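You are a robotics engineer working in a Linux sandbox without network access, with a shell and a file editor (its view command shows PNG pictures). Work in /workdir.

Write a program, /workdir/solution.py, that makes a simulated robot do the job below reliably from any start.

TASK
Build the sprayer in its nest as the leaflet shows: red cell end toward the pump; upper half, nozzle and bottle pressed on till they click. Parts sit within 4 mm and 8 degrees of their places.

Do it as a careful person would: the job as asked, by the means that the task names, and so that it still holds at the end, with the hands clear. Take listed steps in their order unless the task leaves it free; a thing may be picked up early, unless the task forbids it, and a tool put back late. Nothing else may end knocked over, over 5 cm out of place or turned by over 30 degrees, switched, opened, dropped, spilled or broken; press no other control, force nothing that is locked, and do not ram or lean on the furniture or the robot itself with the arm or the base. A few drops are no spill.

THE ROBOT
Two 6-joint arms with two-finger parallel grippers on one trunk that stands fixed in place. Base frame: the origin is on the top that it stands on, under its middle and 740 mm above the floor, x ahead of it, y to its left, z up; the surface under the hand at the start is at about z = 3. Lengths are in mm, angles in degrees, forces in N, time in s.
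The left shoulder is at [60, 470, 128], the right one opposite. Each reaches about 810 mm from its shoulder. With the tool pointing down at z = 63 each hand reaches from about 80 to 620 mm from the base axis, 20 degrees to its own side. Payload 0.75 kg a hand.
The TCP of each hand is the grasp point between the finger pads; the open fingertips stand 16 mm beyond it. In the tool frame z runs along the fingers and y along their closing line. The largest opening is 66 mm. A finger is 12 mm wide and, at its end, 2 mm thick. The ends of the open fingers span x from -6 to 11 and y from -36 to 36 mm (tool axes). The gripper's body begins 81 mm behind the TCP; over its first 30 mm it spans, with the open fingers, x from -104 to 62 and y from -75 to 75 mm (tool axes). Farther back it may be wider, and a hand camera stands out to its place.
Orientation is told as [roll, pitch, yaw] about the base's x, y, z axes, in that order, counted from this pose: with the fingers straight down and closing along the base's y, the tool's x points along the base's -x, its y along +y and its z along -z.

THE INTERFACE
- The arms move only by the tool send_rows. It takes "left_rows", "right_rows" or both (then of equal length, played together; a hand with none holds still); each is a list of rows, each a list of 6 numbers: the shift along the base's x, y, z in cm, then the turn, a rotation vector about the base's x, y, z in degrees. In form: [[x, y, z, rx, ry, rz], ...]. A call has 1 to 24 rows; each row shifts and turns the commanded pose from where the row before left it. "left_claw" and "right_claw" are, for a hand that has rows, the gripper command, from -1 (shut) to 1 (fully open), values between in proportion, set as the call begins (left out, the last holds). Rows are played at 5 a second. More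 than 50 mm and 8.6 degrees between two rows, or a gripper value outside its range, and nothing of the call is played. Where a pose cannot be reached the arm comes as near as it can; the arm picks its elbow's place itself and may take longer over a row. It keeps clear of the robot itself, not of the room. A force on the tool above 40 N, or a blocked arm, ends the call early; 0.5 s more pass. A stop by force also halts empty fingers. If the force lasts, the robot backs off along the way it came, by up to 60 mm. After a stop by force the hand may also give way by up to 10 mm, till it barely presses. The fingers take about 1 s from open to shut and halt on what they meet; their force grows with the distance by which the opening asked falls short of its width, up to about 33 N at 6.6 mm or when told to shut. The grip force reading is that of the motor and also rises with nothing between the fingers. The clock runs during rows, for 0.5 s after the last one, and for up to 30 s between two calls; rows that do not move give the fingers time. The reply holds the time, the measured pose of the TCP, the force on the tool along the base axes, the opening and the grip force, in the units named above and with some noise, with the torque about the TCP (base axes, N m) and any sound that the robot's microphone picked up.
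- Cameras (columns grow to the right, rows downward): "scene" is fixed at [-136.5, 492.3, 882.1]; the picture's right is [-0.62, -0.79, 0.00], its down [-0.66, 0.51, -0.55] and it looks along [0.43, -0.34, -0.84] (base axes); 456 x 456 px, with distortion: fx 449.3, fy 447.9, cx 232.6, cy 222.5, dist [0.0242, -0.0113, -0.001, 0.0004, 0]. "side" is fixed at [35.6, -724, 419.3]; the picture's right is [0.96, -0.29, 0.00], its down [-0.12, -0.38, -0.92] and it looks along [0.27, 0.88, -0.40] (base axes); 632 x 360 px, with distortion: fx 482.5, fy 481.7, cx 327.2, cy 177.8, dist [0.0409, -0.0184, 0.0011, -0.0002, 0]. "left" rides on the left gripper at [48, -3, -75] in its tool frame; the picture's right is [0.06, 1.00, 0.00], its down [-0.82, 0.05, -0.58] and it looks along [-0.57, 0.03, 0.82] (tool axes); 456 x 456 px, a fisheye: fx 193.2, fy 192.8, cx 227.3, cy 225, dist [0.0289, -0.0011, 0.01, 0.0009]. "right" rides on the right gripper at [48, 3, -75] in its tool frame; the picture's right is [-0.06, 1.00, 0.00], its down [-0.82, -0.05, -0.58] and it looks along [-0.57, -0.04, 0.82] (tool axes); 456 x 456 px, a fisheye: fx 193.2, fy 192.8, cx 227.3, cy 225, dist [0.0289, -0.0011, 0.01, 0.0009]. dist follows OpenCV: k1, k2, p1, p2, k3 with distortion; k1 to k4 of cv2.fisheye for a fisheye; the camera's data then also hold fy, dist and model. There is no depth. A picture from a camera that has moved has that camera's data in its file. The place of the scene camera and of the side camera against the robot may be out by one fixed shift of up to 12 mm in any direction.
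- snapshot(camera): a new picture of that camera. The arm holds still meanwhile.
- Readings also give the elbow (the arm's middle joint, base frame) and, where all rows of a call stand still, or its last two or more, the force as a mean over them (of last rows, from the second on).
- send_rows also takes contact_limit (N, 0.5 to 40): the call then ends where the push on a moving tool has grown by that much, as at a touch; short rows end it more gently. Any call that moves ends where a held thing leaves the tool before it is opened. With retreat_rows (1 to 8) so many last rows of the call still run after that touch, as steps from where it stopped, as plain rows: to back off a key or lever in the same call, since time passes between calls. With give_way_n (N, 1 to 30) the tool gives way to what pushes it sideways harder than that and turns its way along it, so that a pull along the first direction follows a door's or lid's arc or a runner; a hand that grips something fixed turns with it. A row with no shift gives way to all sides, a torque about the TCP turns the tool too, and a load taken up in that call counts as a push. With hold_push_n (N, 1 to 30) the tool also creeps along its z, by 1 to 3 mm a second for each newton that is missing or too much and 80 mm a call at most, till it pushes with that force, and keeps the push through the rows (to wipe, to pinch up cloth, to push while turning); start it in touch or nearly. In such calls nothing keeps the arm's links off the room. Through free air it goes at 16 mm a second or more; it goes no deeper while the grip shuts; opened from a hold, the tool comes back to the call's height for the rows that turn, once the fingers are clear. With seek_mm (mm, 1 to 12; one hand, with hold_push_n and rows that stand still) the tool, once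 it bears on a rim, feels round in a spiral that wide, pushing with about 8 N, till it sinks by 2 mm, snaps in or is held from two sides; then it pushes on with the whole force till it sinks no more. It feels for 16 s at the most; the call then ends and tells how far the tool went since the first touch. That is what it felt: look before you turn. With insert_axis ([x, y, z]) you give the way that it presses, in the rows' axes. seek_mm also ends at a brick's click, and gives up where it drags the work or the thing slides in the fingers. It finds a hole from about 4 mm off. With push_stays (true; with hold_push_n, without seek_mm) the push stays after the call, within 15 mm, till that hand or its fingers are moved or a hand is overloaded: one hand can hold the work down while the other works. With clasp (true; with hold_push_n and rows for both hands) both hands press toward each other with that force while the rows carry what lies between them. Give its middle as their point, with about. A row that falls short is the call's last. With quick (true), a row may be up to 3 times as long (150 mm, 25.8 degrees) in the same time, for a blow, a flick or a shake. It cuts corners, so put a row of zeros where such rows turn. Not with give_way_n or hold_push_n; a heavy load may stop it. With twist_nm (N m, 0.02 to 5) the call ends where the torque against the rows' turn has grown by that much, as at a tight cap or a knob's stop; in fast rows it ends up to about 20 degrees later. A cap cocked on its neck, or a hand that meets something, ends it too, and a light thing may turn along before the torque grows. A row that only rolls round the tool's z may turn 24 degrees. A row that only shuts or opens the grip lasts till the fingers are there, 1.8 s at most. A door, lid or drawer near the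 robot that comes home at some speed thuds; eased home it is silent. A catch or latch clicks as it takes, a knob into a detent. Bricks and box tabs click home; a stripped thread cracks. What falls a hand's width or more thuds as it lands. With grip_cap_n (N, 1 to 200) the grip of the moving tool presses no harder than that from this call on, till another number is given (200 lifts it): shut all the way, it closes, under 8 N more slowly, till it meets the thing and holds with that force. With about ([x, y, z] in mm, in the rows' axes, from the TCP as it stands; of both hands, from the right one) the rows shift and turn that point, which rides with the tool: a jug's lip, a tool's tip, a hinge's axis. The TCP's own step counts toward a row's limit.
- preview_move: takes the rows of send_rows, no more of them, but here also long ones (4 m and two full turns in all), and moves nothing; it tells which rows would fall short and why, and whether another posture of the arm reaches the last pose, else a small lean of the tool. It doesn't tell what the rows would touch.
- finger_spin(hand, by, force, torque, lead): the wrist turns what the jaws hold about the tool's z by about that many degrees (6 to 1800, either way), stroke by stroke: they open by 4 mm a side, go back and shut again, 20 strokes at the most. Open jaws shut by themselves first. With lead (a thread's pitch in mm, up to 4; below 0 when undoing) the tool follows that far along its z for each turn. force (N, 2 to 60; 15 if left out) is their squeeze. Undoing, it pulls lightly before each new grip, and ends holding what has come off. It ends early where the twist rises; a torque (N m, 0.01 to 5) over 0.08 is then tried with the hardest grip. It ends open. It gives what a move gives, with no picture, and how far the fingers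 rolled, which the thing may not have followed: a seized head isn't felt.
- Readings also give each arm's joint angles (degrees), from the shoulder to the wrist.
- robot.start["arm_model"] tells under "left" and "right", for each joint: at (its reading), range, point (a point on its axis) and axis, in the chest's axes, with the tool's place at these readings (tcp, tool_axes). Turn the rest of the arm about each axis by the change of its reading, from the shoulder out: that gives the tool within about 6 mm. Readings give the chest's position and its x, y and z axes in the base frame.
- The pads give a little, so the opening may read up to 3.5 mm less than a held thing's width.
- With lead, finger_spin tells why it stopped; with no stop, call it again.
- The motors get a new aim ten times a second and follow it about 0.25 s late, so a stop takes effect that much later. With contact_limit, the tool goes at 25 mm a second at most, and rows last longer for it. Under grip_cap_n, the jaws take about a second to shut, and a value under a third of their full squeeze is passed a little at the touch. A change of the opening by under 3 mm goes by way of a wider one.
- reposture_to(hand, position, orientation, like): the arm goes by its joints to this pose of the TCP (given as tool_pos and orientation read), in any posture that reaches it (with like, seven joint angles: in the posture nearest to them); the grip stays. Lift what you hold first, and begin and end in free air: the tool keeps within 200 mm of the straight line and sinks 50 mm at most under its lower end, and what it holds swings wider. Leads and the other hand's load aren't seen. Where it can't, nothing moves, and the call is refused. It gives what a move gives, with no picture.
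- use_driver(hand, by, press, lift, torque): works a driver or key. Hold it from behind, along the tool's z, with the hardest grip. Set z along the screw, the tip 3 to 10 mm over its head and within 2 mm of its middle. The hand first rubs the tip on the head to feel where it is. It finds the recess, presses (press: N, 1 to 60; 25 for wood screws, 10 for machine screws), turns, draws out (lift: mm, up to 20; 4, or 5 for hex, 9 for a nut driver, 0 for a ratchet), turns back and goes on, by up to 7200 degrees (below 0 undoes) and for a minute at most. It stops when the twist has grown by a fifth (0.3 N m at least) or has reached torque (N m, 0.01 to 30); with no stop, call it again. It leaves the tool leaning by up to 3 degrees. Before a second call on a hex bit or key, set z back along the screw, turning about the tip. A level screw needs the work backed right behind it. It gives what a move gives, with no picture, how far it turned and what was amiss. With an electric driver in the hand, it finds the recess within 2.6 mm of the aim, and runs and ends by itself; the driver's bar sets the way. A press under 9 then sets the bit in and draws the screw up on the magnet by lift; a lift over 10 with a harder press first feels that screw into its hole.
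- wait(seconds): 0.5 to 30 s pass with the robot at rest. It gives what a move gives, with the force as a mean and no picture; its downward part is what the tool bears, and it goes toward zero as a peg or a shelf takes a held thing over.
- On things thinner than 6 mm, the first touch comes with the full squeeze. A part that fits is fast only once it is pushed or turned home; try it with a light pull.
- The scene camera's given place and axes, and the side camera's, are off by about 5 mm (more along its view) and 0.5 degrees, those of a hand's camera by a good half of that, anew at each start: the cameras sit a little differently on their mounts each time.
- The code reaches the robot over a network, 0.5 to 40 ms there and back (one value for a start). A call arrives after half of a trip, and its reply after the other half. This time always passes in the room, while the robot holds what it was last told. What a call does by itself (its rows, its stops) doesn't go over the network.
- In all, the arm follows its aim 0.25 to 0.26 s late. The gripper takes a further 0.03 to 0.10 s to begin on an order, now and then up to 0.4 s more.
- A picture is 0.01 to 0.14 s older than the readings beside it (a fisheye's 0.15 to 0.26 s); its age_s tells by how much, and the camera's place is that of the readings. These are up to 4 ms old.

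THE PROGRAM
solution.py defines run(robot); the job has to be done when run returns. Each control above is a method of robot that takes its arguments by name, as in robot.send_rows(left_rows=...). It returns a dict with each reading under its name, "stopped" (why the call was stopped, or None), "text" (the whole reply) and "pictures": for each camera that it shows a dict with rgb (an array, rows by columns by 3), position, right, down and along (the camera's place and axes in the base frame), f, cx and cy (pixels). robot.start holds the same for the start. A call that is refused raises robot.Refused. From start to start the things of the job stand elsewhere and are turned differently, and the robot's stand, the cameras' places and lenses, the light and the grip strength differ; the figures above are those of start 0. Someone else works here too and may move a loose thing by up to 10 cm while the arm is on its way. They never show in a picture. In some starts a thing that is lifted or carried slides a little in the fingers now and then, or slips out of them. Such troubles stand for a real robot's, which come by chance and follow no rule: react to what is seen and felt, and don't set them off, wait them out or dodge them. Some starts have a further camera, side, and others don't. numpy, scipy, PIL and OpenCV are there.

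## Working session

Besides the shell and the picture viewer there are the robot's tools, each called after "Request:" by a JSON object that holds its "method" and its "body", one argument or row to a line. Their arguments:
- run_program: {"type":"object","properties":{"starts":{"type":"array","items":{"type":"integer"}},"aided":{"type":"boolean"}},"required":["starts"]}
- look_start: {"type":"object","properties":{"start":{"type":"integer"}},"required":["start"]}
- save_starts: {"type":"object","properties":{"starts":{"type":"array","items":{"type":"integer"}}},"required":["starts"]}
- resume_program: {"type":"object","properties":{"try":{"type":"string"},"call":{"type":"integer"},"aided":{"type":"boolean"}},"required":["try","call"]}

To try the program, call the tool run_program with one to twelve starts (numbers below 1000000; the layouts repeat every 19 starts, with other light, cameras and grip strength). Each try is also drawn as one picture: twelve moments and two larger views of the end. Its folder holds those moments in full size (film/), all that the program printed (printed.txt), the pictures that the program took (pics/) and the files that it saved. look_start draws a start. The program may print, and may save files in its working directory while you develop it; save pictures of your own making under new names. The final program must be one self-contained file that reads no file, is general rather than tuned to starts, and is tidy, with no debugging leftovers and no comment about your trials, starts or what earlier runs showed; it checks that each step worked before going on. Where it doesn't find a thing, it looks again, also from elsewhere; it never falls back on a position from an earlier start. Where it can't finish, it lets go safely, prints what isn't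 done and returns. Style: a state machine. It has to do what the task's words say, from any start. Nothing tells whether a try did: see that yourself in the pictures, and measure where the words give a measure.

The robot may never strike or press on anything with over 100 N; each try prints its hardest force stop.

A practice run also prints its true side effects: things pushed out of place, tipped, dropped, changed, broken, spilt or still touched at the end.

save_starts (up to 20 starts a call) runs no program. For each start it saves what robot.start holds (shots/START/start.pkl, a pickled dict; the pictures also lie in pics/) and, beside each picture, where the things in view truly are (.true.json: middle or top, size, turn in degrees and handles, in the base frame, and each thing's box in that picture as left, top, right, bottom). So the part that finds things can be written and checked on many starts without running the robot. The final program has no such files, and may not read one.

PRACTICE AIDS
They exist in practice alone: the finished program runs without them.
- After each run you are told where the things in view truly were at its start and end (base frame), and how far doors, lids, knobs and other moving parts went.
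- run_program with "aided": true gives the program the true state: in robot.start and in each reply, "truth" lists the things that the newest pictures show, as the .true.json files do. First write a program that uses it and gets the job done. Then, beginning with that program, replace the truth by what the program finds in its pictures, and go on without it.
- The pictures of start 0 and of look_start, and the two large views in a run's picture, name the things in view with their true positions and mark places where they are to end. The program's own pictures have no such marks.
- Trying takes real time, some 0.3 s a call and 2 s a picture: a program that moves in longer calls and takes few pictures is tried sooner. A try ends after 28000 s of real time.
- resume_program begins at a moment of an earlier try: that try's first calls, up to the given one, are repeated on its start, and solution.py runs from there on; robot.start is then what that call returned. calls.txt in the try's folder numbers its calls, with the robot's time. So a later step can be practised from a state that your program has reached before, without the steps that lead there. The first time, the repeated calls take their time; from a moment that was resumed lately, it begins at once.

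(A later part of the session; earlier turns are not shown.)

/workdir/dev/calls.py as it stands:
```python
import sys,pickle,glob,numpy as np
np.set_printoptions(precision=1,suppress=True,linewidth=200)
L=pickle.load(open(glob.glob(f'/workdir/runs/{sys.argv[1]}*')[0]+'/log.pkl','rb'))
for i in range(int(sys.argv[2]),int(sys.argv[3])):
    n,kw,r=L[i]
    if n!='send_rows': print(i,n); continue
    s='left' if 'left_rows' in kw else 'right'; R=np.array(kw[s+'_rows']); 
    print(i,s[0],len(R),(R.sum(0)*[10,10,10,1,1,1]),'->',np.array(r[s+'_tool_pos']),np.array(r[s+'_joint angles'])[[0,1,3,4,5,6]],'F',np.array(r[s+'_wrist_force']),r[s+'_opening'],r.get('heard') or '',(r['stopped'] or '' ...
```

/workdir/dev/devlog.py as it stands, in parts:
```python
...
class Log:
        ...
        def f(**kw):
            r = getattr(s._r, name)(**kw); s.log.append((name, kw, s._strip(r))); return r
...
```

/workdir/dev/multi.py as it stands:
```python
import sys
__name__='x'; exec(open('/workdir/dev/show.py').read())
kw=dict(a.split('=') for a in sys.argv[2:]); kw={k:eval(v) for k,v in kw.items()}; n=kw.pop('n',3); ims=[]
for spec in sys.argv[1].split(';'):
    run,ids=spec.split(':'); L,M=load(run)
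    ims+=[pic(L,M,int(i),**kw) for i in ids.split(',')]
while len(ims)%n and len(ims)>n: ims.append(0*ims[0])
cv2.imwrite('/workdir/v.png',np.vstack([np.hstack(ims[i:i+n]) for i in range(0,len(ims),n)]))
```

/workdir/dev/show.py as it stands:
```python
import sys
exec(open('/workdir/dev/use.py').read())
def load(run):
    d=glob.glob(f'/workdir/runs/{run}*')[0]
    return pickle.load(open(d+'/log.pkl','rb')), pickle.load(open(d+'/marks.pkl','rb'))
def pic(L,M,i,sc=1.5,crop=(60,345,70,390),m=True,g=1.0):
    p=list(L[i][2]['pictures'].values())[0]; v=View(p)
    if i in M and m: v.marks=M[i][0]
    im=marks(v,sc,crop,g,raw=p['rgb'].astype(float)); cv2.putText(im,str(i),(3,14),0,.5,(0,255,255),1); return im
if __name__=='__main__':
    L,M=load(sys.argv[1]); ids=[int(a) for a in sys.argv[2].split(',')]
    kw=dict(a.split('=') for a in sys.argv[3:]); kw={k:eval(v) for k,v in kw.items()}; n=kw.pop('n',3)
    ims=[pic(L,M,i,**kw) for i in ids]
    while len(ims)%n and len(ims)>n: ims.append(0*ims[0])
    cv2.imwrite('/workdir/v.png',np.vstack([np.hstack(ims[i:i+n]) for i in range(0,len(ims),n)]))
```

View /workdir/v.png

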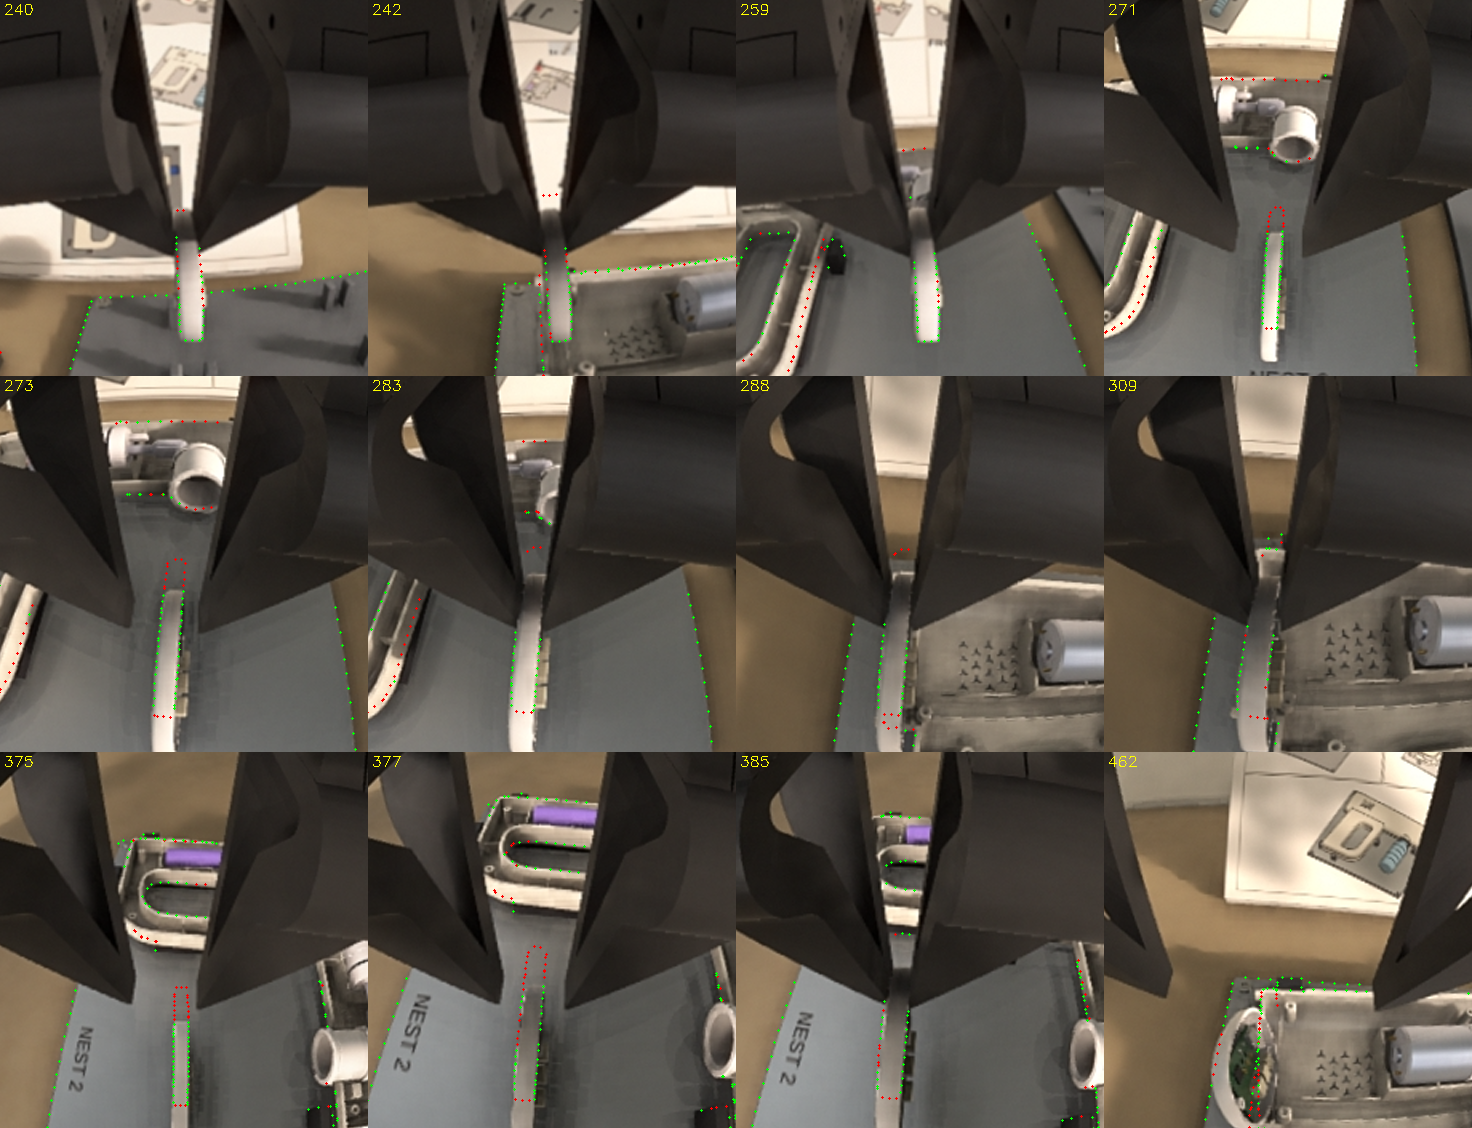

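```bash
cd /workdir; sed -n 241,470p runs/046_start43/dbg.txt | grep -v "guess\|settle\|  push" | cut -c1-170
```

```text
STATE fetch muzzle plate call 239
   plan muzzle plate 0.3 right [ 0  0 11] 7 lean 0
   look 241 r nest 0.97/0.35 lower half 0.50/0.23 muzzle plate 1.00/1.00
   look 243 r nest 0.99/0.33 muzzle plate 1.00/1.00
   gripped muzzle plate 4.2 [ 0.   0.4 -1.2  0.  -0.6  0.1]
   look 250 r nest 0.96/0.33 lower half 0.63/0.17 muzzle plate 1.00/0.56
STATE slot muzzle plate call 250
   look 252 r nest 0.94/0.27 lower half 0.86/0.43 muzzle plate 0.67/0.58
   look 255 r nest 0.98/0.23 lower half 0.93/0.35 muzzle plate 0.90/0.56
   touch 4.4 F -1.9 6.81 lag 1.3
   widened muzzle plate 6 (0.6363636363636364, 0.5789473684210527)
   look 269 r nest 0.95/0.22 lower half 0.93/0.33 muzzle plate 0.76/0.59
   touch 4.7 F -1.0 6.15 lag 1.5
   look 276 r nest 0.80/0.12 lower half 0.89/0.33 muzzle plate 0.88/0.55
   felt [0.43 0.43]
   offset muzzle plate [ 0.5 -0.1  3.3  1.1  0.1  0.5] T [394, -66, 29] 2 90 [9, 48]
STATE release muzzle plate call 276
STATE check muzzle plate call 280
   look 281 r nest 0.89/0.38 lower half 0.88/0.49 muzzle plate 0.92/1.00
   offset muzzle plate [-0.9 -1.5  1.5  0.8  0.3  0.5] T [394, -66, 29] 2 90 [9, 48]
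STATE choose muzzle plate call 281
STATE fetch switch panel call 281
   plan switch panel 0.3 right [ 0  0 11] 7 lean 0
STATE move_aside switch panel call 281
   plan switch panel 0.3 right [ 0  0 11] 7 lean 0
   widened lower half 0 (0.5476190476190477, 0.32558139534883723)
   look 283 r nest 0.92/0.37 lower half 0.71/0.38 switch panel 1.00/1.00
   widened lower half 0 (0.5897435897435898, 0.2805755395683453)
   look 285 r nest 0.92/0.37 lower half 0.74/0.27 switch panel 0.98/1.00
   gripped switch panel 4.8 [ 1.   0.6 -0.4  0.1 -0.1  0.3]
   look 290 r nest 0.93/0.33 lower half 0.87/0.29 switch panel 0.84/0.58
STATE park switch panel call 290
   look 292 r nest 0.89/0.20 lower half 0.59/0.64 switch panel 0.81/0.58
   touch 7.2 F 2.3 6.11 lag 1.3
STATE choose switch panel call 301
STATE fetch switch panel call 301
   plan switch panel 0.1 left [ 0  0 11] 7 lean 0
   look 305 l nest 0.99/0.32 lower half 0.43/0.45 switch panel 1.00/1.00
   look 307 l nest 1.00/0.26 lower half 0.29/0.41 switch panel 0.87/1.00
   gripped switch panel 5.0 [ 0.7 -0.4 -0.9  0.2  0.1  0.1]
   look 316 l nest 0.96/0.30 lower half 0.36/0.36 switch panel 1.00/0.55
STATE slot switch panel call 316
   look 318 l nest 0.96/0.20 lower half 0.72/0.53 switch panel 0.79/0.54
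   look 321 l nest 0.93/0.10 lower half 0.73/0.35 switch panel 0.97/0.59
   touch 2.4 F -2.3 6.48 lag 1.1
   look 330 l nest 1.00/0.10 lower half 0.81/0.38 switch panel 0.97/0.57
   touch 6.1 F 0.6 6.88 lag 1.2
   look 337 l nest 1.00/0.09 lower half 0.75/0.39 switch panel 0.97/0.54
   felt [1.76 1.76]
   offset switch panel [ 0.1 -1.5  3.4  0.7 -0.8 -0.1] T [394, 123, 30] -1 90 [13, 47]
   look 339 l nest 1.00/0.10 lower half 0.81/0.36 switch panel 0.97/0.54
   touch 5.3 F -0.2 6.72 lag 1.3
   look 347 l nest 1.00/0.10 lower half 0.73/0.38 switch panel 0.93/0.52
   felt [2.19 2.68]
   offset switch panel [-0.3 -1.1  3.6  0.1  0.8  0.3] T [393, 123, 30] -1 89 [12, 48]
   look 349 l nest 1.00/0.10 lower half 0.82/0.36 switch panel 0.97/0.56
   touch 7.6 F 2.3 9.89 lag 1.3
   look 356 l nest 1.00/0.09 lower half 0.78/0.33 switch panel 0.96/0.50
   felt [-0.24 -0.18]
   offset switch panel [-0.5  0.6  1.1  0.4  0.2  0.2] T [393, 125, 28] -1 89 [10, 46]
STATE release switch panel call 356
STATE check switch panel call 360
   look 361 l nest 0.98/0.21 lower half 0.80/0.58 switch panel 1.00/0.65
   offset switch panel [-0.3  0.3  0.7 -0.2 -0.2 -0.3] T [393, 125, 28] -1 90 [10, 46]
STATE choose switch panel call 361
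STATE inspect upper half call 361
   look 363 l nest 0.85/0.50 lower half 0.89/0.76 cell 1.00/0.84 pump 0.94/1.00 collar 0.75/0.95 muzzle plate 0.87/0.51
   offset cell [-0.1 -1.   0.5  0.  -0.1  0.4] T [295, 111, 23] -90 0 [16, 30]
   offset pump [-0.9  0.7  0.5 -0.   0.1 -0.2] T [394, 30, 28] -90 79 [14, 43]
   offset collar [ 0.   0.1  0.6 -0.   0.7 -0.3] T [367, -27, 28] -90 90 [14, 42]
   offset muzzle plate [-0.3 -0.3  0.   0.1  0.7  0.9] T [394, -68, 28] 1 90 [10, 47]
STATE choose upper half call 363
STATE fetch upper half call 363
   plan upper half 1.6 left [-66.   74.3   7. ] 9 lean 10
   look 366 l upper half 0.93/0.66
   look 368 l upper half 0.93/0.65
   gripped upper half 34.3 [ 0.2  0.2 -0.8 -0.4  0.1 -0.1]
   look 376 l upper half 0.91/0.58
STATE close upper half call 376
CUT left stopped in row 3 (left hand): the held thing left the tool; the commanded pose is now the measured one []
SETBACK the left arm was stopped: stopped in row 3 (left hand): the held thing left the tool; the commanded pose is now the measured one
STATE recover upper half call 378
STATE choose upper half call 380
STATE find upper half call 380
   look 382 l 
STATE choose upper half call 382
STATE fetch upper half call 382
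   plan upper half 2.2 left [-66.   74.3   7. ] 9 lean 20
   look 384 l upper half 0.93/0.65
   look 386 l upper half 0.94/0.62
   gripped upper half 34.4 [ 0.6 -0.1  0.9  0.   0.7  0.3]
   look 395 l nest 0.25/0.09 upper half 0.88/0.54
STATE close upper half call 395
   look 399 r nest 0.98/0.20 lower half 0.76/0.50 upper half 0.92/0.44
   look 402 r nest 0.98/0.21 lower half 0.78/0.31 upper half 0.98/0.36
   look 404 r nest 0.88/0.21 lower half 0.85/0.27 upper half 1.00/0.37
   touch 3.6 F 1.6 7.17 lag 1.2
   look 411 r nest 0.92/0.20 lower half 0.90/0.35 upper half 0.97/0.42
   offset upper half [ 0.4 -0.4  5.9 -1.  -1.1 -0.2] T [335, 31, 41] -90 1 [28, 54]
STATE release upper half call 411
STATE check upper half call 415
STATE press upper half call 415
   look 419 l nest 0.95/0.20 lower half 0.57/0.58
   HEARD snap 1
   touch 5.9 F 0.8 18.03 lag 2.1
   HEARD pop 0
   look 435 r nest 0.97/0.23 lower half 0.70/0.53
   touch 5.5 F -0.6 17.85 lag 2.3
   look 454 l nest 0.82/0.11 lower half 0.78/0.44
   HEARD snap 1
   touch 6.1 F -1.7 19.47 lag 2.1
   HEARD pop 0
   look 473 l nest 0.82/0.27 lower half 0.77/0.37
   touch 8.0 F -0.7 17.14 lag 1.9
   look 491 l nest 0.95/0.15 lower half 0.62/0.60
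   HEARD snap 1
   touch 8.7 F -1.3 17.72 lag 2.3
   HEARD pop 0
SETBACK the upper half has not clicked
STATE recover upper half call 505
STATE choose upper half call 507
STATE move_aside upper half call 507
   plan upper half 0.1 left [-66.   74.3   7. ] 9 lean 0
   look 509 l nest 0.84/0.32 lower half 0.69/0.28 upper half 0.91/0.57
   look 511 l nest 0.90/0.25 lower half 0.73/0.26 upper half 0.92/0.58
   gripped upper half 34.6 [-0.7  0.2 -0.6 -0.2  0.   0.2]
   look 517 l nest 0.83/0.12 upper half 0.94/0.44
STATE park upper half call 517
   look 519 l nest 1.00/0.06 upper half 0.84/0.48
   touch 6.1 F 2.2 8.28 lag 0.9
STATE choose upper half call 528
STATE inspect upper half call 528
   look 530 l nest 0.62/0.52 lower half 0.88/0.78 cell 1.00/0.83 pump 0.94/1.00 collar 0.74/0.94 muzzle plate 0.90/0.51 switch panel 0.97/0.54
   offset cell [-0.1 -1.2  0.2  0.  -0.1  0.4] T [295, 109, 23] -90 0 [16, 30]
   offset pump [ 0.1  0.5  0.4  0.  -0.1  0. ] T [394, 27, 28] -90 84 [15, 41]
   offset collar [ 0.  -0.1  0.6 -0.   0.6  0.2] T [367, -29, 28] -90 90 [14, 42]
   offset muzzle plate [ 0.6 -0.1  0.4  0.   0.1  0.3] T [394, -70, 28] 0 90 [11, 45]
   offset switch panel [ 1.  -0.1  0.1 -0.1 -0.   0.5] T [394, 123, 28] 0 89 [11, 45]
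STATE choose upper half call 530
STATE fetch upper half call 530
   plan upper half 0.1 left [-66.   74.3   7. ] 9 lean 0
   look 532 l nest 0.62/0.16 lower half 0.51/0.43 upper half 0.90/0.67
   look 534 l nest 0.37/0.21 lower half 0.70/0.32 upper half 0.93/0.67
   gripped upper half 34.5 [ 0.2  0.5 -1.3  0.2 -0.2  0.2]
   look 540 l nest 0.75/0.05 lower half 0.40/0.22 upper half 0.76/0.45
STATE close upper half call 540
   look 543 r nest 0.96/0.23 lower half 0.56/0.56 upper half 0.94/0.61
   widened lower half 0 (0.6153846153846154, 0.2805755395683453)
   look 546 r nest 0.95/0.21 lower half 0.94/0.34 upper half 0.98/0.48
   look 549 r nest 0.95/0.20 lower half 0.84/0.34 upper half 0.97/0.49
   touch 5.7 F -2.7 6.57 lag 1.3
   look 560 r nest 1.00/0.21 lower half 0.82/0.39 upper half 0.98/0.52
   offset upper half [ 0.5  0.9  4.1 -0.5 -0.7  0.2] T [335, 29, 40] -90 1 [28, 51]
STATE release upper half call 560
STATE check upper half call 564
STATE press upper half call 564
   look 568 l nest 0.84/0.19 lower half 0.64/0.58
   HEARD snap 1
   touch 7.1 F 2.4 19.49 lag 2.3
STATE choose upper half call 580
STATE fetch nozzle call 580
   plan nozzle 1.9 right [ 0 -1  0] 7 lean 17
   look 583 r nest 1.00/0.21 nozzle 0.85/1.00
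   look 585 r nest 0.97/0.12 nozzle 0.94/1.00
   gripped nozzle 16.3 [ 0.5 -0.1 -0.3  0.1 -0.  -0.1]
   look 590 r nest 1.00/0.18 nozzle 0.95/0.62
STATE push nozzle call 590
   look 592 r nest 0.97/0.30 lower half 0.92/0.38 nozzle 0.91/0.61
   look 594 r nest 0.92/0.28 lower half 0.90/0.34 nozzle 0.98/0.62
   look 597 r nest 0.92/0.26 lower half 0.95/0.35 nozzle 0.96/0.64
   offset nozzle [ -0.8 -12.9   0.4   0.2   0.   -0. ] T [395, -92, 28] 0 91 [18, 37]
   HEARD pop 0
   widened lower half 0 (0.3108108108108108, 0.3425925925925926)
   widened nozzle 0 (0.18518518518518517, 0.6136363636363636)
   widened nozzle 12 (0.603448275862069, 0.651685393258427)
   look 620 r nest 0.99/0.25 lower half 0.62/0.34 nozzle 0.71/0.64
   offset nozzle [  0.3 -13.2  -0.3  -0.   -0.   -0. ] T [398, -90, 26] -4 114 [11, 40]
```

```bash
cd /workdir; cat /tmp/ds.log | grep 046; for d in runs/04[46]_start*; do echo -n "$(basename $d): "; awk '/STATE close/{on=1; printf "| close "} /STATE fetch nozzle/{on=0} on&&/offset upper/{printf "%s ", $0} on&&/HEARD/{printf "%s ", $2} on&&/touch/{printf "[%s %s] ", $2, $5} END{print ""}' $d/dbg.txt | sed 's/offset upper half//g; s/  */ /g' | cut -c1-420; done
```

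```text
046_start40 98 560 561
046_start42 91 478 479
044_start30: 
044_start31: | close [5.7 8.06] [-0.2 0.2 4.3 0.1 -0.5 -0.4] T [333, -19, 39] -91 1 [28, 50] snap [8.8 18.73] 
044_start32: 
044_start33: | close snap [7.4 7.92] [7.1 20.24] 
044_start34: | close [4.9 9.56] [ 0.5 0.3 4.1 -0.8 -0.4 -0.4] T [235, 32, 39] -90 1 [28, 51] snap [8.4 21.83] 
044_start35: 
044_start36: | close snap [5.4 7.94] [6.6 19.47] 
044_start37: | close [5.2 3.94] [-0.5 -1.8 4.3 -0.3 -0.3 -0.6] T [335, -67, 39] -91 1 [28, 50] snap [7.0 18.42] 
046_start38: | close [4.9 8.19] [ 0.4 -0.2 5.1 -0.8 -0.9 0.2] T [283, 28, 41] -89 1 [28, 54] snap [5.9 21.35] pop snap [7.8 17.75] 
046_start39: | close [6.9 8.62] [ 0.5 1.3 3.6 -0.6 -1.5 0.5] T [285, -22, 39] -89 1 [28, 51] snap [6.0 22.3] pop snap [6.3 17.67] 
046_start40: | close [3.6 9.95] [ 1. -0.7 6.4 -1.1 -1.3 -0.5] T [285, -19, 42] -90 2 [28, 56] [4.9 19.5] [6.2 17.9] [9.4 18.38] [5.1 20.46] [0.6 18.64] [7.6 11.7] | close [7.7 8.23] [ 0.2 0. 3.3 -0.5 -0.2 0.4] T [284, -22, 39] -89 1 [28, 51] snap [6.4 18.14] pop snap [7.7 18.66] 
046_start41: | close [3.9 11.41] [ 0. 0.8 5.9 -0.4 -2. 0.1] T [184, -23, 40] -89 2 [28, 53] [5.6 20.61] [1.4 18.89] [9.5 18.49] snap [10.0 19.97] 
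046_start42: | close snap [6.7 10.72] [6.0 19.59] 
046_start43: | close | close [3.6 7.17] [ 0.4 -0.4 5.9 -1. -1.1 -0.2] T [335, 31, 41] -90 1 [28, 54] snap [5.9 18.03] pop [5.5 17.85] snap [6.1 19.47] pop [8.0 17.14] snap [8.7 17.72] pop [6.1 8.28] | close [5.7 6.57] [ 0.5 0.9 4.1 -0.5 -0.7 0.2] T [335, 29, 40] -90 1 [28, 51] snap [7.1 19.49] 
046_start44: | close [4.8 9.27] [ 0.6 0.2 6.1 -0.3 -1.8 -0.1] T [285, -20, 41] -90 2 [28, 53] snap [7.1 21.11] 
046_start45: | close [4.9 6.04] [ 0.7 0.4 5.9 -0.6 -1.3 -0.4] T [183, -19, 41] -89 2 [28, 55] [2.7 19.61] [1.9 17.16] [5.7 20.9] [8.6 18.32] [4.0 19.44] [8.3 8.84] | close [4.4 8.98] [ 0.6 -0.5 6. -0.5 -1.3 -0.3] T [184, -22, 41] -90 2 [28, 55] snap [5.9 19.73] 
046_start46: | close [4.5 10.37] [ 0.5 -1. 6.7 -0.8 -1.2 -0.4] T [283, -22, 42] -91 2 [28, 56] [4.4 20.06] [4.1 17.04] [4.6 19.15] snap [9.3 20.63] 
046_start47: | close [3.1 10.73] [-0.1 -2. 8.5 -1.3 -1.5 -0.3] T [132, 28, 43] -90 2 [28, 58] [5.3 4.15] | close [4.4 8.79] [-0.5 -1.8 7.4 0. -1.8 -0.3] T [132, 28, 41] -90 2 [27, 56] [3.3 20.29] snap [5.0 20.29] 
046_start51: | close snap [4.8 7.06] [6.8 18.61] 
046_start54: | close [4.9 7.16] [ 1.3 -0.2 3.6 -0.9 -0.5 -0.3] T [235, 28, 39] -90 1 [28, 51] snap [5.4 19.79] 
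```

```bash
cd /workdir; sed -n 442,500p runs/046_start43/dbg.txt | cut -c1-170; python dev/calls.py 046_start43 597 622 | cut -c1-260
```

```text
STATE push nozzle call 590
   look 592 r nest 0.97/0.30 lower half 0.92/0.38 nozzle 0.91/0.61
   look 594 r nest 0.92/0.28 lower half 0.90/0.34 nozzle 0.98/0.62
   settle 1 [ 0.4 -0.4  1.9  0.8 -0.7 -0.4]
   look 597 r nest 0.92/0.26 lower half 0.95/0.35 nozzle 0.96/0.64
   settle 6 [ 0.7 -0.1 -0.3 -0.2 -0.3  0. ]
   offset nozzle [ -0.8 -12.9   0.4   0.2   0.   -0. ] T [395, -92, 28] 0 91 [18, 37]
   push [ -1.4 -10.4  -3.8  -0.2   0.   -0.1] [-4.4 -4.7  0.3]
   push [ 0.9 -7.6 -1.1 -0.2  0.   0. ] [-5.  -5.1  0.2]
   push [ 0.9 -4.1 -1.8 -0.1  0.   0.1] [-6.1 -6.7  1.6]
   push [ 0.6 -3.5 -1.7 -0.1  0.  -0.1] [-4.5 -6.1  1.2]
   push [ 0.8 -2.  -1.6 -0.5  0.  -0.1] [-7.1 -8.9  2.7]
   push [ 0.9 -1.4 -1.8 -0.4  0.  -0.2] [-6.4 -9.3  4.5]
   push [ 1.3 -0.6 -2.7 -0.4  0.  -0.1] [ -9.5 -12.7   3.8]
   push [ 1.2 -0.3 -3.  -0.8  0.  -0.2] [ -8.4 -12.5   3.4]
   push [ 1.5  0.3 -3.9 -1.   0.  -0.1] [ -9.7 -13.8   4.4]
   push [ 1.7  1.1 -5.1 -1.1  0.  -0.1] [-11.3 -15.8   3.4]
   push [ 1.8  2.3 -6.6 -1.1  0.  -0. ] [-12.5 -17.6   3.2]
   push [ 1.8  3.4 -8.  -1.3  0.  -0.2] [-11.8 -17.3   2.2]
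   push [ 2.9  4.6 -5.9 -1.4  0.  -0.3] [ -7.3 -13.   -2.2]
   HEARD pop 0
   push [ 5.8  5.4 -7.8 -1.4  0.  -0.6] [-11.  -17.7   2.6]
   push [ 7.5  8.9 -4.9 -0.8  0.  -1.1] [-1.2 -8.4 -3.2]
   widened lower half 0 (0.3108108108108108, 0.3425925925925926)
   widened nozzle 0 (0.18518518518518517, 0.6136363636363636)
   widened nozzle 12 (0.603448275862069, 0.651685393258427)
   look 620 r nest 0.99/0.25 lower half 0.62/0.34 nozzle 0.71/0.64
   settle 6 [0.  0.2 0.3 0.  1.7 0. ]
   offset nozzle [  0.3 -13.2  -0.3  -0.   -0.   -0. ] T [398, -90, 26] -4 114 [11, 40]
   push [ -0.1 -10.   -0.5  -0.1  -0.   -0.1] [-5.8 -6.9 -0.5]
   push [ 0.5 -6.2  0.1 -0.  -0.  -0.2] [-5.3 -7.1 -0.3]
   push [ 0.2 -3.6 -0.2  0.1  0.   0. ] [-5.7 -6.8  0.1]
   push [ 1.1 -2.  -0.8 -0.2  0.   0.1] [-5.5 -7.2 -0.4]
   push [ 1.2  0.4  1.  -0.1 -0.  -0. ] [-5.  -6.8 -0.3]
   push [ 1.1  1.6  0.2 -0.1  0.  -0.1] [-5.8 -8.  -0.2]
   push [ 0.9  2.1 -0.9 -0.2  0.  -0.1] [-6.8 -9.6 -0.2]
   push [ 1.3  2.4 -1.2 -0.5  0.  -0.1] [ -8.8 -12.1   1.3]
   push [ 2.   2.4 -1.2 -0.7  0.   0. ] [-10.4 -14.3   2.4]
   push [ 2.5  2.6 -1.5 -0.9  0.   0.1] [-10.2 -15.5   2.3]
   push [ 3.6  2.5 -2.8 -1.1  0.  -0.1] [ -9.9 -16.4   2.2]
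   push [ 5.5  2.9 -2.9 -1.3  0.  -0.1] [-10.9 -19.3   2.6]
   look 640 r nest 0.90/0.24 lower half 0.55/0.29 nozzle 0.69/0.54
   settle 2 [-0.2 -0.5  0.1 -0.4 -0.   0. ]
   offset nozzle [  0.2 -12.4  -0.1   0.4   0.   -0. ] T [397, -89, 26] -3 114 [12, 40]
   push [  0.5 -11.2  -0.8  -0.2  -0.   -0.1] [-5.5 -6.1 -0.4]
   push [ 0.3 -6.3 -1.5  0.  -0.  -0.1] [-5.9 -7.  -0.3]
   push [ 0.1 -3.3 -0.6 -0.  -0.  -0. ] [-5.9 -6.6 -0.5]
   push [ 0.6 -0.5 -1.2 -0.  -0.  -0. ] [-5.9 -7.4 -0.6]
   push [ 0.3  1.3 -0.5  0.  -0.   0. ] [-5.4 -6.3 -0.6]
   push [ 0.7  1.7 -0.3 -0.1  0.  -0.1] [-6.  -8.4 -0. ]
   push [ 1.   2.  -0.4 -0.2  0.  -0.1] [ -7.  -10.7   1.6]
   push [ 1.5  2.4 -0.4 -0.5  0.  -0. ] [ -8.7 -12.4   1.4]
   push [ 1.9  2.8 -0.5 -0.7  0.   0.1] [-11.3 -16.5   3.2]
   push [ 1.9  3.  -0.3 -0.9  0.   0.2] [-12.6 -18.4   4.5]
   push [ 2.2  3.  -0.7 -1.   0.   0.2] [-12.7 -20.3   6. ]
SETBACK the nozzle does not click
STATE recover nozzle call 653
STATE push nozzle call 658
   look 660 r nest 0.97/0.32 lower half 0.57/0.31 nozzle 0.74/0.63
597 snapshot
598 r 2 [-1.4  0.7 -0.6  0.3  0.3  0.2] -> [395.3 -99.8  39.5] [ 43.9  27.6  88.8  12.6  53.1 127.3] F [ 6.3  5.9 -0.6] 16.3  
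599 r 2 [ 0.1 -0.4 -0.8 -0.  -0.1 -0. ] -> [395.3 -99.8  39.6] [ 43.9  27.6  88.9  12.6  53.  127.3] F [ 5.6  4.9 -1. ] 16.3  
600 r 2 [-0.3 -0.  -0.9  0.1  0.  -0.1] -> [395.5 -99.7  39.5] [ 43.9  27.6  88.9  12.6  52.9 127.3] F [ 5.4  4.7 -0.9] 16.3  
601 r 2 [-0.4 -0.  -0.6  0.   0.1 -0.1] -> [394.2 -98.7  37.6] [ 43.9  27.6  89.4  13.2  52.2 126.9] F [ 5.2  5.4 -2. ] 16.3  
602 r 2 [ 0.  -1.3 -0.4 -0.4  0.  -0.2] -> [393.5 -99.4  36.8] [ 43.8  27.6  89.6  13.3  52.1 127.2] F [ 1.8  2.3 -1.5] 16.3  
603 r 2 [ 2.1  1.6  3.1  0.2 -0.4  0.1] -> [393.6 -99.7  38.1] [ 43.8  27.5  89.3  13.1  52.7 127.2] F [-2.2 -1.6 -3. ] 16.3  
604 r 3 [ -2.7   3.2 -13.5  -1.2   1.    0.2] -> [393.1 -97.1  34. ] [ 44.2  28.3  88.8  12.8  52.8 127.8] F [-6.1 -4.6  0.6] 16.3  
605 r 4 [ 0.6  3.9  3.4  0.3 -0.4  0. ] -> [395.3 -94.2  36.8] [ 44.4  28.5  87.8  12.3  53.1 128.2] F [-5.6 -5.3  0.5] 16.3  
606 r 3 [-0.8  4.4 -1.7  0.2  0.3 -0.2] -> [395.2 -90.7  36. ] [ 44.6  29.   87.2  12.5  53.2 128.3] F [-6.6 -6.4  1.3] 16.3  
607 r 4 [ 0.1  1.6  1.9 -0.1 -0.3  0.1] -> [394.9 -90.1  36.1] [ 44.7  29.1  87.1  12.4  53.3 128.7] F [-3.6 -5.2  0.8] 16.3  
608 r 4 [-0.2  1.8 -1.6 -0.1  0.1 -0. ] -> [395.2 -88.5  36.4] [ 45.   29.3  86.6  11.8  53.5 129.3] F [-5.8 -9.3  2.7] 16.3  
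609 r 4 [ 0.2  3.4  0.4  0.4 -0.  -0.2] -> [395.3 -87.9  36.1] [ 45.   29.4  86.4  11.9  53.6 129.3] F [-6.4 -9.5  4.2] 16.3  
610 r 4 [ 0.3  2.3  0.1  0.1 -0.1 -0. ] -> [395.6 -87.1  35.3] [ 45.   29.7  86.2  11.9  53.6 129.3] F [-10.  -13.5   3.4] 16.3  
611 r 4 [-1.2  1.1 -0.3 -0.3  0.3  0.1] -> [395.7 -86.8  35. ] [ 45.   30.   85.5  11.8  54.4 129.7] F [ -6.8 -11.5   4. ] 16.3  
612 r 4 [ 0.8  2.7  0.2  0.2 -0.2 -0.1] -> [396.  -86.1  34.2] [ 45.1  30.3  85.2  11.5  54.6 129.9] F [ -8.5 -13.5   4. ] 16.3  
613 r 4 [-0.  2.  0.  0. -0. -0.] -> [396.2 -85.2  33. ] [ 45.2  30.5  85.   11.5  54.6 129.9] F [-10.7 -15.3   2.9] 16.3  
614 r 4 [-0.  2.  0.  0. -0. -0.] -> [396.3 -84.   31.5] [ 45.3  30.8  84.7  11.5  54.6 129.9] F [-12.1 -17.    2.3] 16.3  
615 r 4 [-0.  2.  0.  0. -0. -0.] -> [396.4 -82.9  30.1] [ 45.4  31.2  84.3  11.4  54.8 130.3] F [-11.5 -16.8   1.8] 16.3  
616 r 4 [ 1.5  3.6 15.5  1.2 -1.2 -0. ] -> [397.4 -81.6  32.3] [ 45.5  31.2  83.8  11.   55.1 130.8] F [ -5.8 -11.9  -2.7] 16.4  
617 r 4 [ -1.6   0.4 -15.5  -1.2   1.1  -0. ] -> [400.3 -80.7  30.4] [ 45.4  31.9  83.1  11.   55.2 131. ] F [ -8.  -15.6   0.9] 16.4 pop 
618 r 4 [ 1.5  3.6 15.7  1.3 -1.2 -0. ] -> [401.7 -77.2  33.2] [ 45.5  31.8  82.8  11.   54.7 131.6] F [ 0.1 -6.5 -4.2] 16.4  
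619 r 11 [  0.2 -38.4  -4.6  -0.6   0.4   0.2] -> [394.5 -98.2  38.1] [ 44.   27.7  89.1  12.9  52.4 127.3] F [ 6.4  6.6 -2.6] 16.4  
620 snapshot
621 r 4 [ 11.9   3.5  -2.3 -16.2  -4.5  -3.7] -> [406.6 -96.   44.7] [ 49.3  33.1  77.1  -6.   65.8 144.6] F [-4.9 -6.8 -1.1] 16.4  
```

```bash
cd /workdir; python dev/multi.py "046_start43:530,568,592,597,620,657" sc=1.5 n=3 "crop=(40,345,60,400)" m=False
```

```text
Traceback (most recent call last):
  File "/workdir/dev/multi.py", line 6, in <module>
    ims+=[pic(L,M,int(i),**kw) for i in ids.split(',')]
          ~~~^^^^^^^^^^^^^^^^^
  File "<string>", line 7, in pic
IndexError: list index out of range
```

```bash
cd /workdir; for part in nozzle bottle; do echo $part; for d in runs/04[46]_start*; do echo -n "$(basename $d | sed 's/_start/:/'): "; awk -v P="STATE push $part" 'index($0,P){on=1} on&&/STATE (release|recover)/{exit} on&&/   push/{print} on&&/HEARD/{print}' $d/dbg.txt | python -c "
import sys,re
ax=1 if '$part'=='nozzle' else 0
o=[]
for l in sys.stdin:
    if 'HEARD' in l: o.append(l.split()[1]); continue
    v=[float(x) for x in re.findall(r'-?\d+\.\d*',l)]
    o.append('%.0f(%.1f,%.1f)'%(v[ax],v[1-ax],v[2]))
print(' '.join(o[:12]))"; done; done
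```

```text
nozzle
044:30: 
044:31: -11(-0.1,-1.5) -8(0.9,-0.5) -5(1.1,-0.6) -3(1.0,-0.6) -2(1.4,-0.7) -1(1.6,-0.9) 0(1.7,-1.2) 2(1.5,-1.0) snap 4(2.0,-1.1)
044:32: 
044:33: -10(-0.9,-2.4) -8(0.1,-2.3) -5(1.1,-1.5) -2(2.9,-1.1) -2(3.6,-0.7) 0(3.8,-1.4) 2(3.7,-1.7) 2(3.7,-1.7) snap 3(3.8,-1.8)
044:34: -10(-0.3,-1.3) -7(-0.3,-1.1) -5(-0.3,-1.5) -4(-0.1,-1.7) -1(-0.3,-1.7) snap -0(0.1,-1.6)
044:35: 
044:36: -11(-0.3,-2.0) -6(0.4,-0.9) -4(0.5,-1.0) -4(0.9,-1.4) -2(1.0,-1.2) -0(1.2,-1.5) snap 2(1.0,-1.4)
044:37: -10(-1.1,-1.7) -9(0.1,-1.2) -6(1.7,-1.5) -5(1.7,-1.4) -3(1.8,-1.4) -3(1.8,-1.3) snap 0(2.2,-1.4)
046:38: -10(-0.9,-1.2) -8(0.2,-0.9) -6(1.2,-0.7) -4(1.8,-0.7) -3(2.4,-0.9) -2(2.5,-1.1) 0(2.2,-1.4) snap 3(2.2,-1.3)
046:39: -8(-1.2,-1.8) -7(-0.4,-0.7) -4(-0.3,-0.2) -2(-0.4,-0.3) -2(-0.0,-0.6) -0(0.1,-0.8) 1(0.2,-1.0) snap 3(0.1,-0.9)
046:40: -10(-0.7,-0.4) -8(-0.6,-1.3) -5(0.7,-1.3) -3(1.4,-0.6) -2(1.4,-0.8) -2(1.7,-1.3) -0(1.6,-1.2) 2(1.6,-1.4) snap 4(1.6,-1.6)
046:41: -11(-0.4,-1.9) -8(-1.0,-1.1) -5(0.1,-1.0) -3(0.7,-0.8) -1(0.7,-1.1) -1(0.6,-1.4) 1(0.6,-1.3) snap 4(1.0,-1.2)
046:42: -12(1.0,-1.0) -7(0.3,-0.7) -4(1.5,-0.2) -2(1.4,-0.3) -1(2.2,-0.4) -1(2.0,-0.3) 0(2.2,-0.6) 1(2.1,-0.6) snap 4(2.1,-0.3)
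046:43: -10(-1.4,-3.8) -8(0.9,-1.1) -4(0.9,-1.8) -4(0.6,-1.7) -2(0.8,-1.6) -1(0.9,-1.8) -1(1.3,-2.7) -0(1.2,-3.0) 0(1.5,-3.9) 1(1.7,-5.1) 2(1.8,-6.6) 3(1.8,-8.0)
046:44: -11(1.0,-0.9) -7(2.1,-1.7) -6(2.5,-0.9) -5(2.2,-1.0) -4(1.4,-2.1) -1(0.3,-2.1) -0(0.4,-2.2) snap 2(0.3,-2.2)
046:45: -11(-0.6,-1.7) -6(-0.4,-0.0) -5(0.1,-1.2) -4(0.5,-2.0) -3(0.5,-2.5) -2(0.5,-2.5) 1(0.5,-2.4) snap 2(0.4,-2.4)
046:46: -10(1.2,0.4) -7(1.7,-0.2) -4(2.7,-0.6) -3(2.3,1.2) -2(2.7,1.0) -1(2.8,0.0) -0(2.8,-0.4) 2(2.9,-0.5) snap 4(2.8,-0.7)
046:47: -11(-1.5,-1.2) -7(-0.5,-1.0) -4(0.8,-0.0) -2(0.9,-0.3) -2(1.2,-1.1) 1(1.3,-1.5) snap 2(1.3,-1.6)
046:51: -12(-0.5,-1.0) -9(-0.2,-1.5) -6(1.0,-2.2) -4(1.3,-2.5) -2(1.1,-2.7) snap -0(1.2,-2.5)
046:54: -13(-1.1,-2.9) -8(-0.0,-1.7) -6(1.2,-1.9) -4(1.1,-1.7) -3(1.7,-2.0) -2(1.8,-1.9) -1(1.8,-2.0) snap 3(2.0,-1.9)
bottle
044:30: 
044:31: -19(-1.3,-1.2) -16(-0.2,-1.0) -14(1.1,-0.7) -8(0.5,0.0) -4(0.3,0.0) -1(0.5,0.1) 1(0.5,-0.3) 1(0.7,-0.3) snap 2(1.6,0.4)
044:32: 
044:33: -22(1.0,-0.6) -18(0.1,-0.5) -17(1.1,-0.2) -16(1.8,0.1) -16(2.1,-0.4) snap 1(0.6,0.1)
044:34: -20(0.8,-0.9) -18(0.4,-0.9) -17(2.1,-0.7) -16(2.6,-0.7) -16(1.5,-0.6) snap 1(-0.0,-0.1)
044:35: 
044:36: -21(1.0,-0.6) -16(0.4,-0.7) -16(1.7,-0.2) -16(2.4,-0.1) -15(3.1,-0.7) snap 2(-0.7,-0.0)
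044:37: -19(0.4,-0.0) -16(-0.4,-0.5) -11(-0.1,0.1) -9(0.3,0.1) -4(0.5,0.0) -2(0.5,0.3) 0(0.3,0.1) snap 2(0.4,-0.3)
046:38: -18(0.1,0.2) -16(-0.0,0.0) -12(0.6,0.3) -8(0.9,-0.3) -3(1.4,-0.3) -0(0.6,-0.2) 0(1.4,-0.0) 0(1.2,0.2) snap 1(2.4,0.7)
046:39: -20(-0.0,-0.2) -17(0.2,-0.4) -16(0.7,-0.4) -9(-0.5,0.2) -3(0.1,-0.2) -1(0.1,-0.0) 0(0.0,-0.2) snap 2(1.1,0.3)
046:40: -20(-1.5,-1.7) -18(0.3,-1.4) -14(1.3,-0.3) -8(-0.0,-0.3) -3(0.3,-0.5) -2(-0.3,-0.3) 1(-0.6,-0.9) 1(-0.2,-0.8) 1(-0.2,-0.8) snap 2(0.7,0.1)
046:41: -20(-0.9,-0.5) -18(-0.7,-0.7) -16(1.2,-0.7) -6(-0.8,0.1) -4(-0.2,-0.1) 1(-0.4,0.1) 1(0.0,-0.3) 1(-0.2,-0.2) snap 2(-0.0,0.3)
046:42: -18(-0.5,-0.1) -16(0.7,-0.5) -13(1.2,-0.3) -6(0.3,0.4) -3(0.7,0.3) -1(0.6,0.1) -0(0.8,0.4) 0(1.0,0.3) snap 1(1.4,0.5)
046:43: 
046:44: -21(-0.7,-0.8) -17(-0.7,-0.8) -16(1.4,0.0) -14(2.0,0.3) -2(1.5,0.2) -1(0.5,0.4) 1(0.5,0.6) 1(0.8,0.6) snap 3(1.2,1.0)
046:45: -19(-1.8,-0.4) -17(-0.4,-0.7) -16(0.5,-0.3) -8(-0.2,0.2) -2(-0.2,0.4) -1(-0.1,0.2) 1(0.1,-0.1) 1(0.3,0.1) snap 2(1.0,0.0)
046:46: -20(-0.4,-0.2) -16(0.5,-0.4) -16(0.8,-0.9) -15(2.1,0.0) -2(1.2,-0.1) -1(0.8,0.1) 1(-0.3,0.0) 1(0.4,-0.1) snap 2(1.0,0.4)
046:47: -17(1.3,0.3) -17(1.3,0.0) -17(0.6,-0.3) -17(1.0,-1.4) -16(0.7,-1.1) -16(0.2,-0.8) -15(0.6,-0.6) -12(-0.4,-0.9) -11(0.6,-1.1) snap 1(0.5,-0.3)
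046:51: -18(0.6,-0.3) -14(0.5,0.7) -10(-0.4,0.3) -9(0.2,0.0) -6(0.4,-0.2) -1(-0.3,0.2) 1(0.5,0.1) 2(1.0,0.2) snap 3(0.8,0.2)
046:54: -19(0.1,-1.3) -17(-0.1,-1.0) -15(1.0,-0.3) -7(-0.0,-0.3) -4(0.0,-0.2) -1(0.3,0.0) 1(-0.2,-0.0) snap 2(0.7,-0.1)
```

```bash
cd /workdir; sed -n 597,645p runs/046_start43/dbg.txt | grep -v "guess\|settle\|  push" | cut -c1-170;  python dev/multi.py "046_start43:597,620,660,811,896,900" sc=1.4 n=3 "crop=(40,345,60,400)" m=False
```

```text
SETBACK the nozzle does not click
STATE recover nozzle call 792
STATE park nozzle call 796
   widened nozzle 0 (0.38181818181818183, 0.6111111111111112)
   look 798 r nest 0.95/0.13 lower half 0.58/0.42 nozzle 0.88/0.64
   touch 1.0 F -0.8 2.03 lag 1.4
STATE choose nozzle call 805
STATE press nozzle call 805
   look 809 l nest 0.46/0.19 lower half 0.34/0.61
   touch 2.1 F -0.7 18.17 lag 2.4
   look 826 r nest 0.97/0.24 lower half 0.27/0.56
   touch 6.9 F 0.2 20.51 lag 2.1
   look 845 l nest 0.20/0.12 lower half 0.30/0.62
   touch 6.7 F -1.4 17.3 lag 2.0
   look 861 l nest 0.70/0.27 lower half 0.49/0.40
   touch 18.4 F -1.7 3.1 lag 1.0
   look 879 l nest 0.69/0.15 lower half 0.46/0.59
   touch 0.8 F 4.3 23.46 lag 2.7
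SETBACK the upper half has not clicked
STATE recover upper half call 892
STATE choose upper half call 894
STATE move_aside upper half call 894
   plan upper half 0.1 left [-66.   74.3   7. ] 9 lean 0
   look 896 l nest 0.53/0.32 lower half 0.70/0.33 upper half 0.40/0.60
SETBACK the upper half is not where it was
STATE recover upper half call 896
STATE choose upper half call 898
STATE inspect upper half call 898
   look 900 l nest 0.73/0.54 lower half 0.45/0.77 cell 0.86/0.80 pump 0.00/1.00 collar 0.38/0.94 muzzle plate 0.13/0.51 switch panel 0.23/0.54
   offset cell [-0.7  0.9 -0.3 -0.   0.1  0.2] T [292, 112, 23] -90 0 [16, 30]
   look 903 r nest 0.79/0.44 lower half 0.31/0.66 pump 0.00/1.00 collar 0.60/1.00 muzzle plate 0.35/0.62 switch panel 0.09/0.52
   offset collar [-0.7 -0.4  0.3 -0.  -0.7  0.3] T [367, -26, 28] -90 93 [10, 46]
   widened muzzle plate 0 (0.0, 0.5079365079365079)
   look 907 l nest 0.64/0.65 lower half 0.41/0.85 pump 0.00/1.00 muzzle plate 0.72/0.52 switch panel 0.21/0.50
   offset muzzle plate [ 0.9  7.5 -3.5 -4.  -0.2  0.4] T [395, -45, 20] -91 3 [11, 28]
SETBACK the switch panel has left its seat
STATE recover switch panel call 907
STATE choose switch panel call 909
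STATE find pump call 909
   look 911 l nest 0.81/0.56 lower half 0.48/0.79Traceback (most recent call last):
  File "/workdir/dev/multi.py", line 6, in <module>
    ims+=[pic(L,M,int(i),**kw) for i in ids.split(',')]
          ~~~^^^^^^^^^^^^^^^^^
  File "<string>", line 7, in pic
IndexError: list index out of range
```

```bash
cd /workdir; grep -o "look [0-9]*" runs/046_start43/dbg.txt | awk '$2>600 && $2<905{printf "%s ", $2}'; python dev/multi.py "046_start43:597,620,640,809,896,900" sc=1.4 n=3 "crop=(40,345,60,400)" m=False
```

```text
620 640 660 662 665 684 708 735 737 743 762 780 798 809 826 845 861 879 896 900 903 
```

View /workdir/v.png

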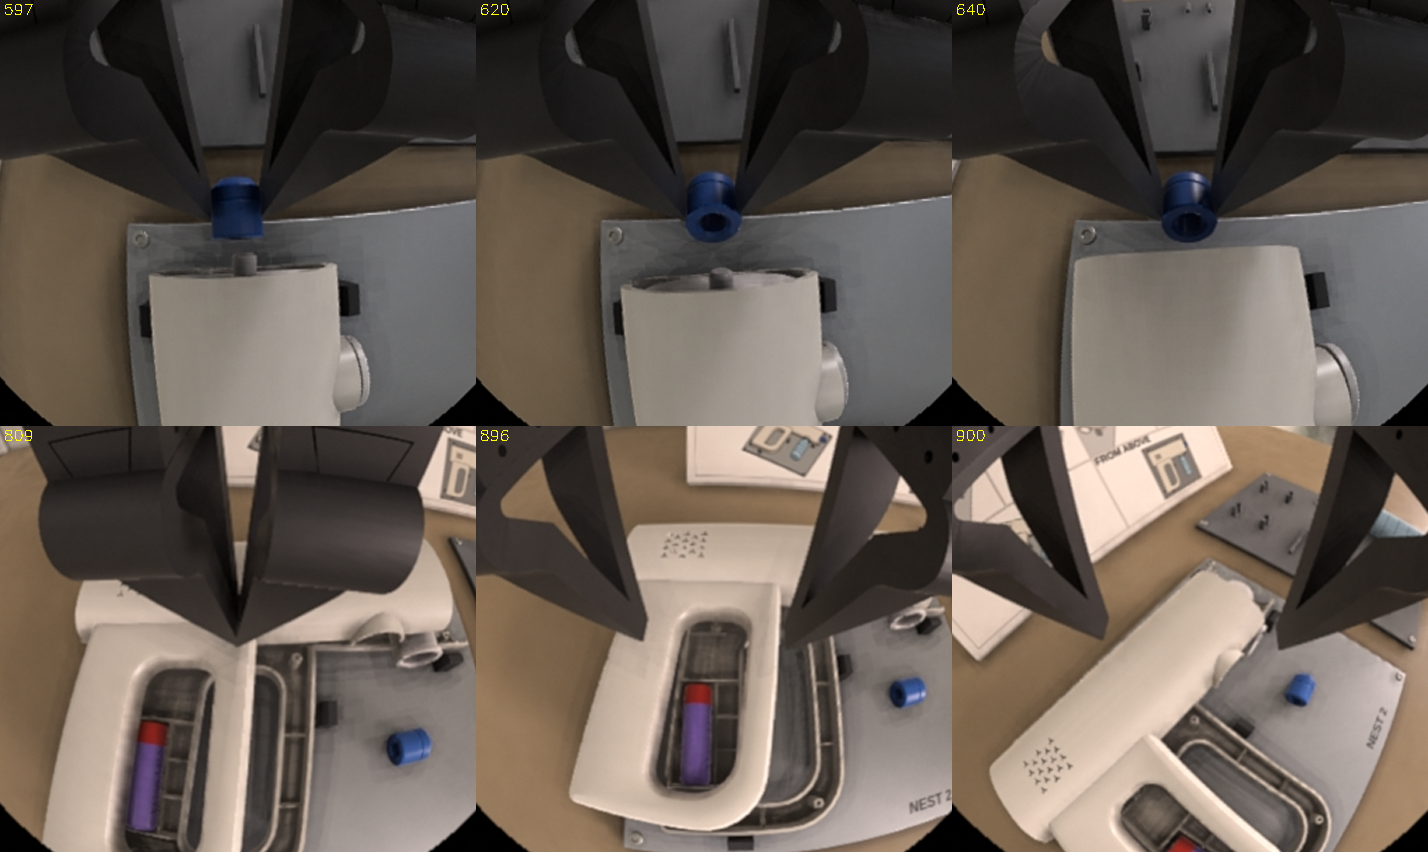

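```bash
cd /workdir; for s in 40 45 46; do grep -B1 "offset upper" runs/046_start$s/dbg.txt | grep look | cut -c1-100; grep "STATE close" runs/046_start$s/dbg.txt; done; python dev/multi.py "046_start43:411,560,530" sc=3 n=1 "crop=(130,300,90,400)" m=False
```

```text
   look 310 r nest 1.00/0.20 lower half 0.82/0.31 upper half 0.99/0.53
   look 452 r nest 0.95/0.20 lower half 0.88/0.36 upper half 0.96/0.51
STATE close upper half call 293
STATE close upper half call 430
   look 341 r nest 0.98/0.23 lower half 0.94/0.33 upper half 0.98/0.51
   look 480 r nest 0.98/0.22 lower half 0.92/0.35 upper half 0.98/0.51
STATE close upper half call 322
STATE close upper half call 466
   look 392 r nest 0.95/0.20 lower half 0.89/0.31 upper half 0.97/0.52
STATE close upper half call 377
```

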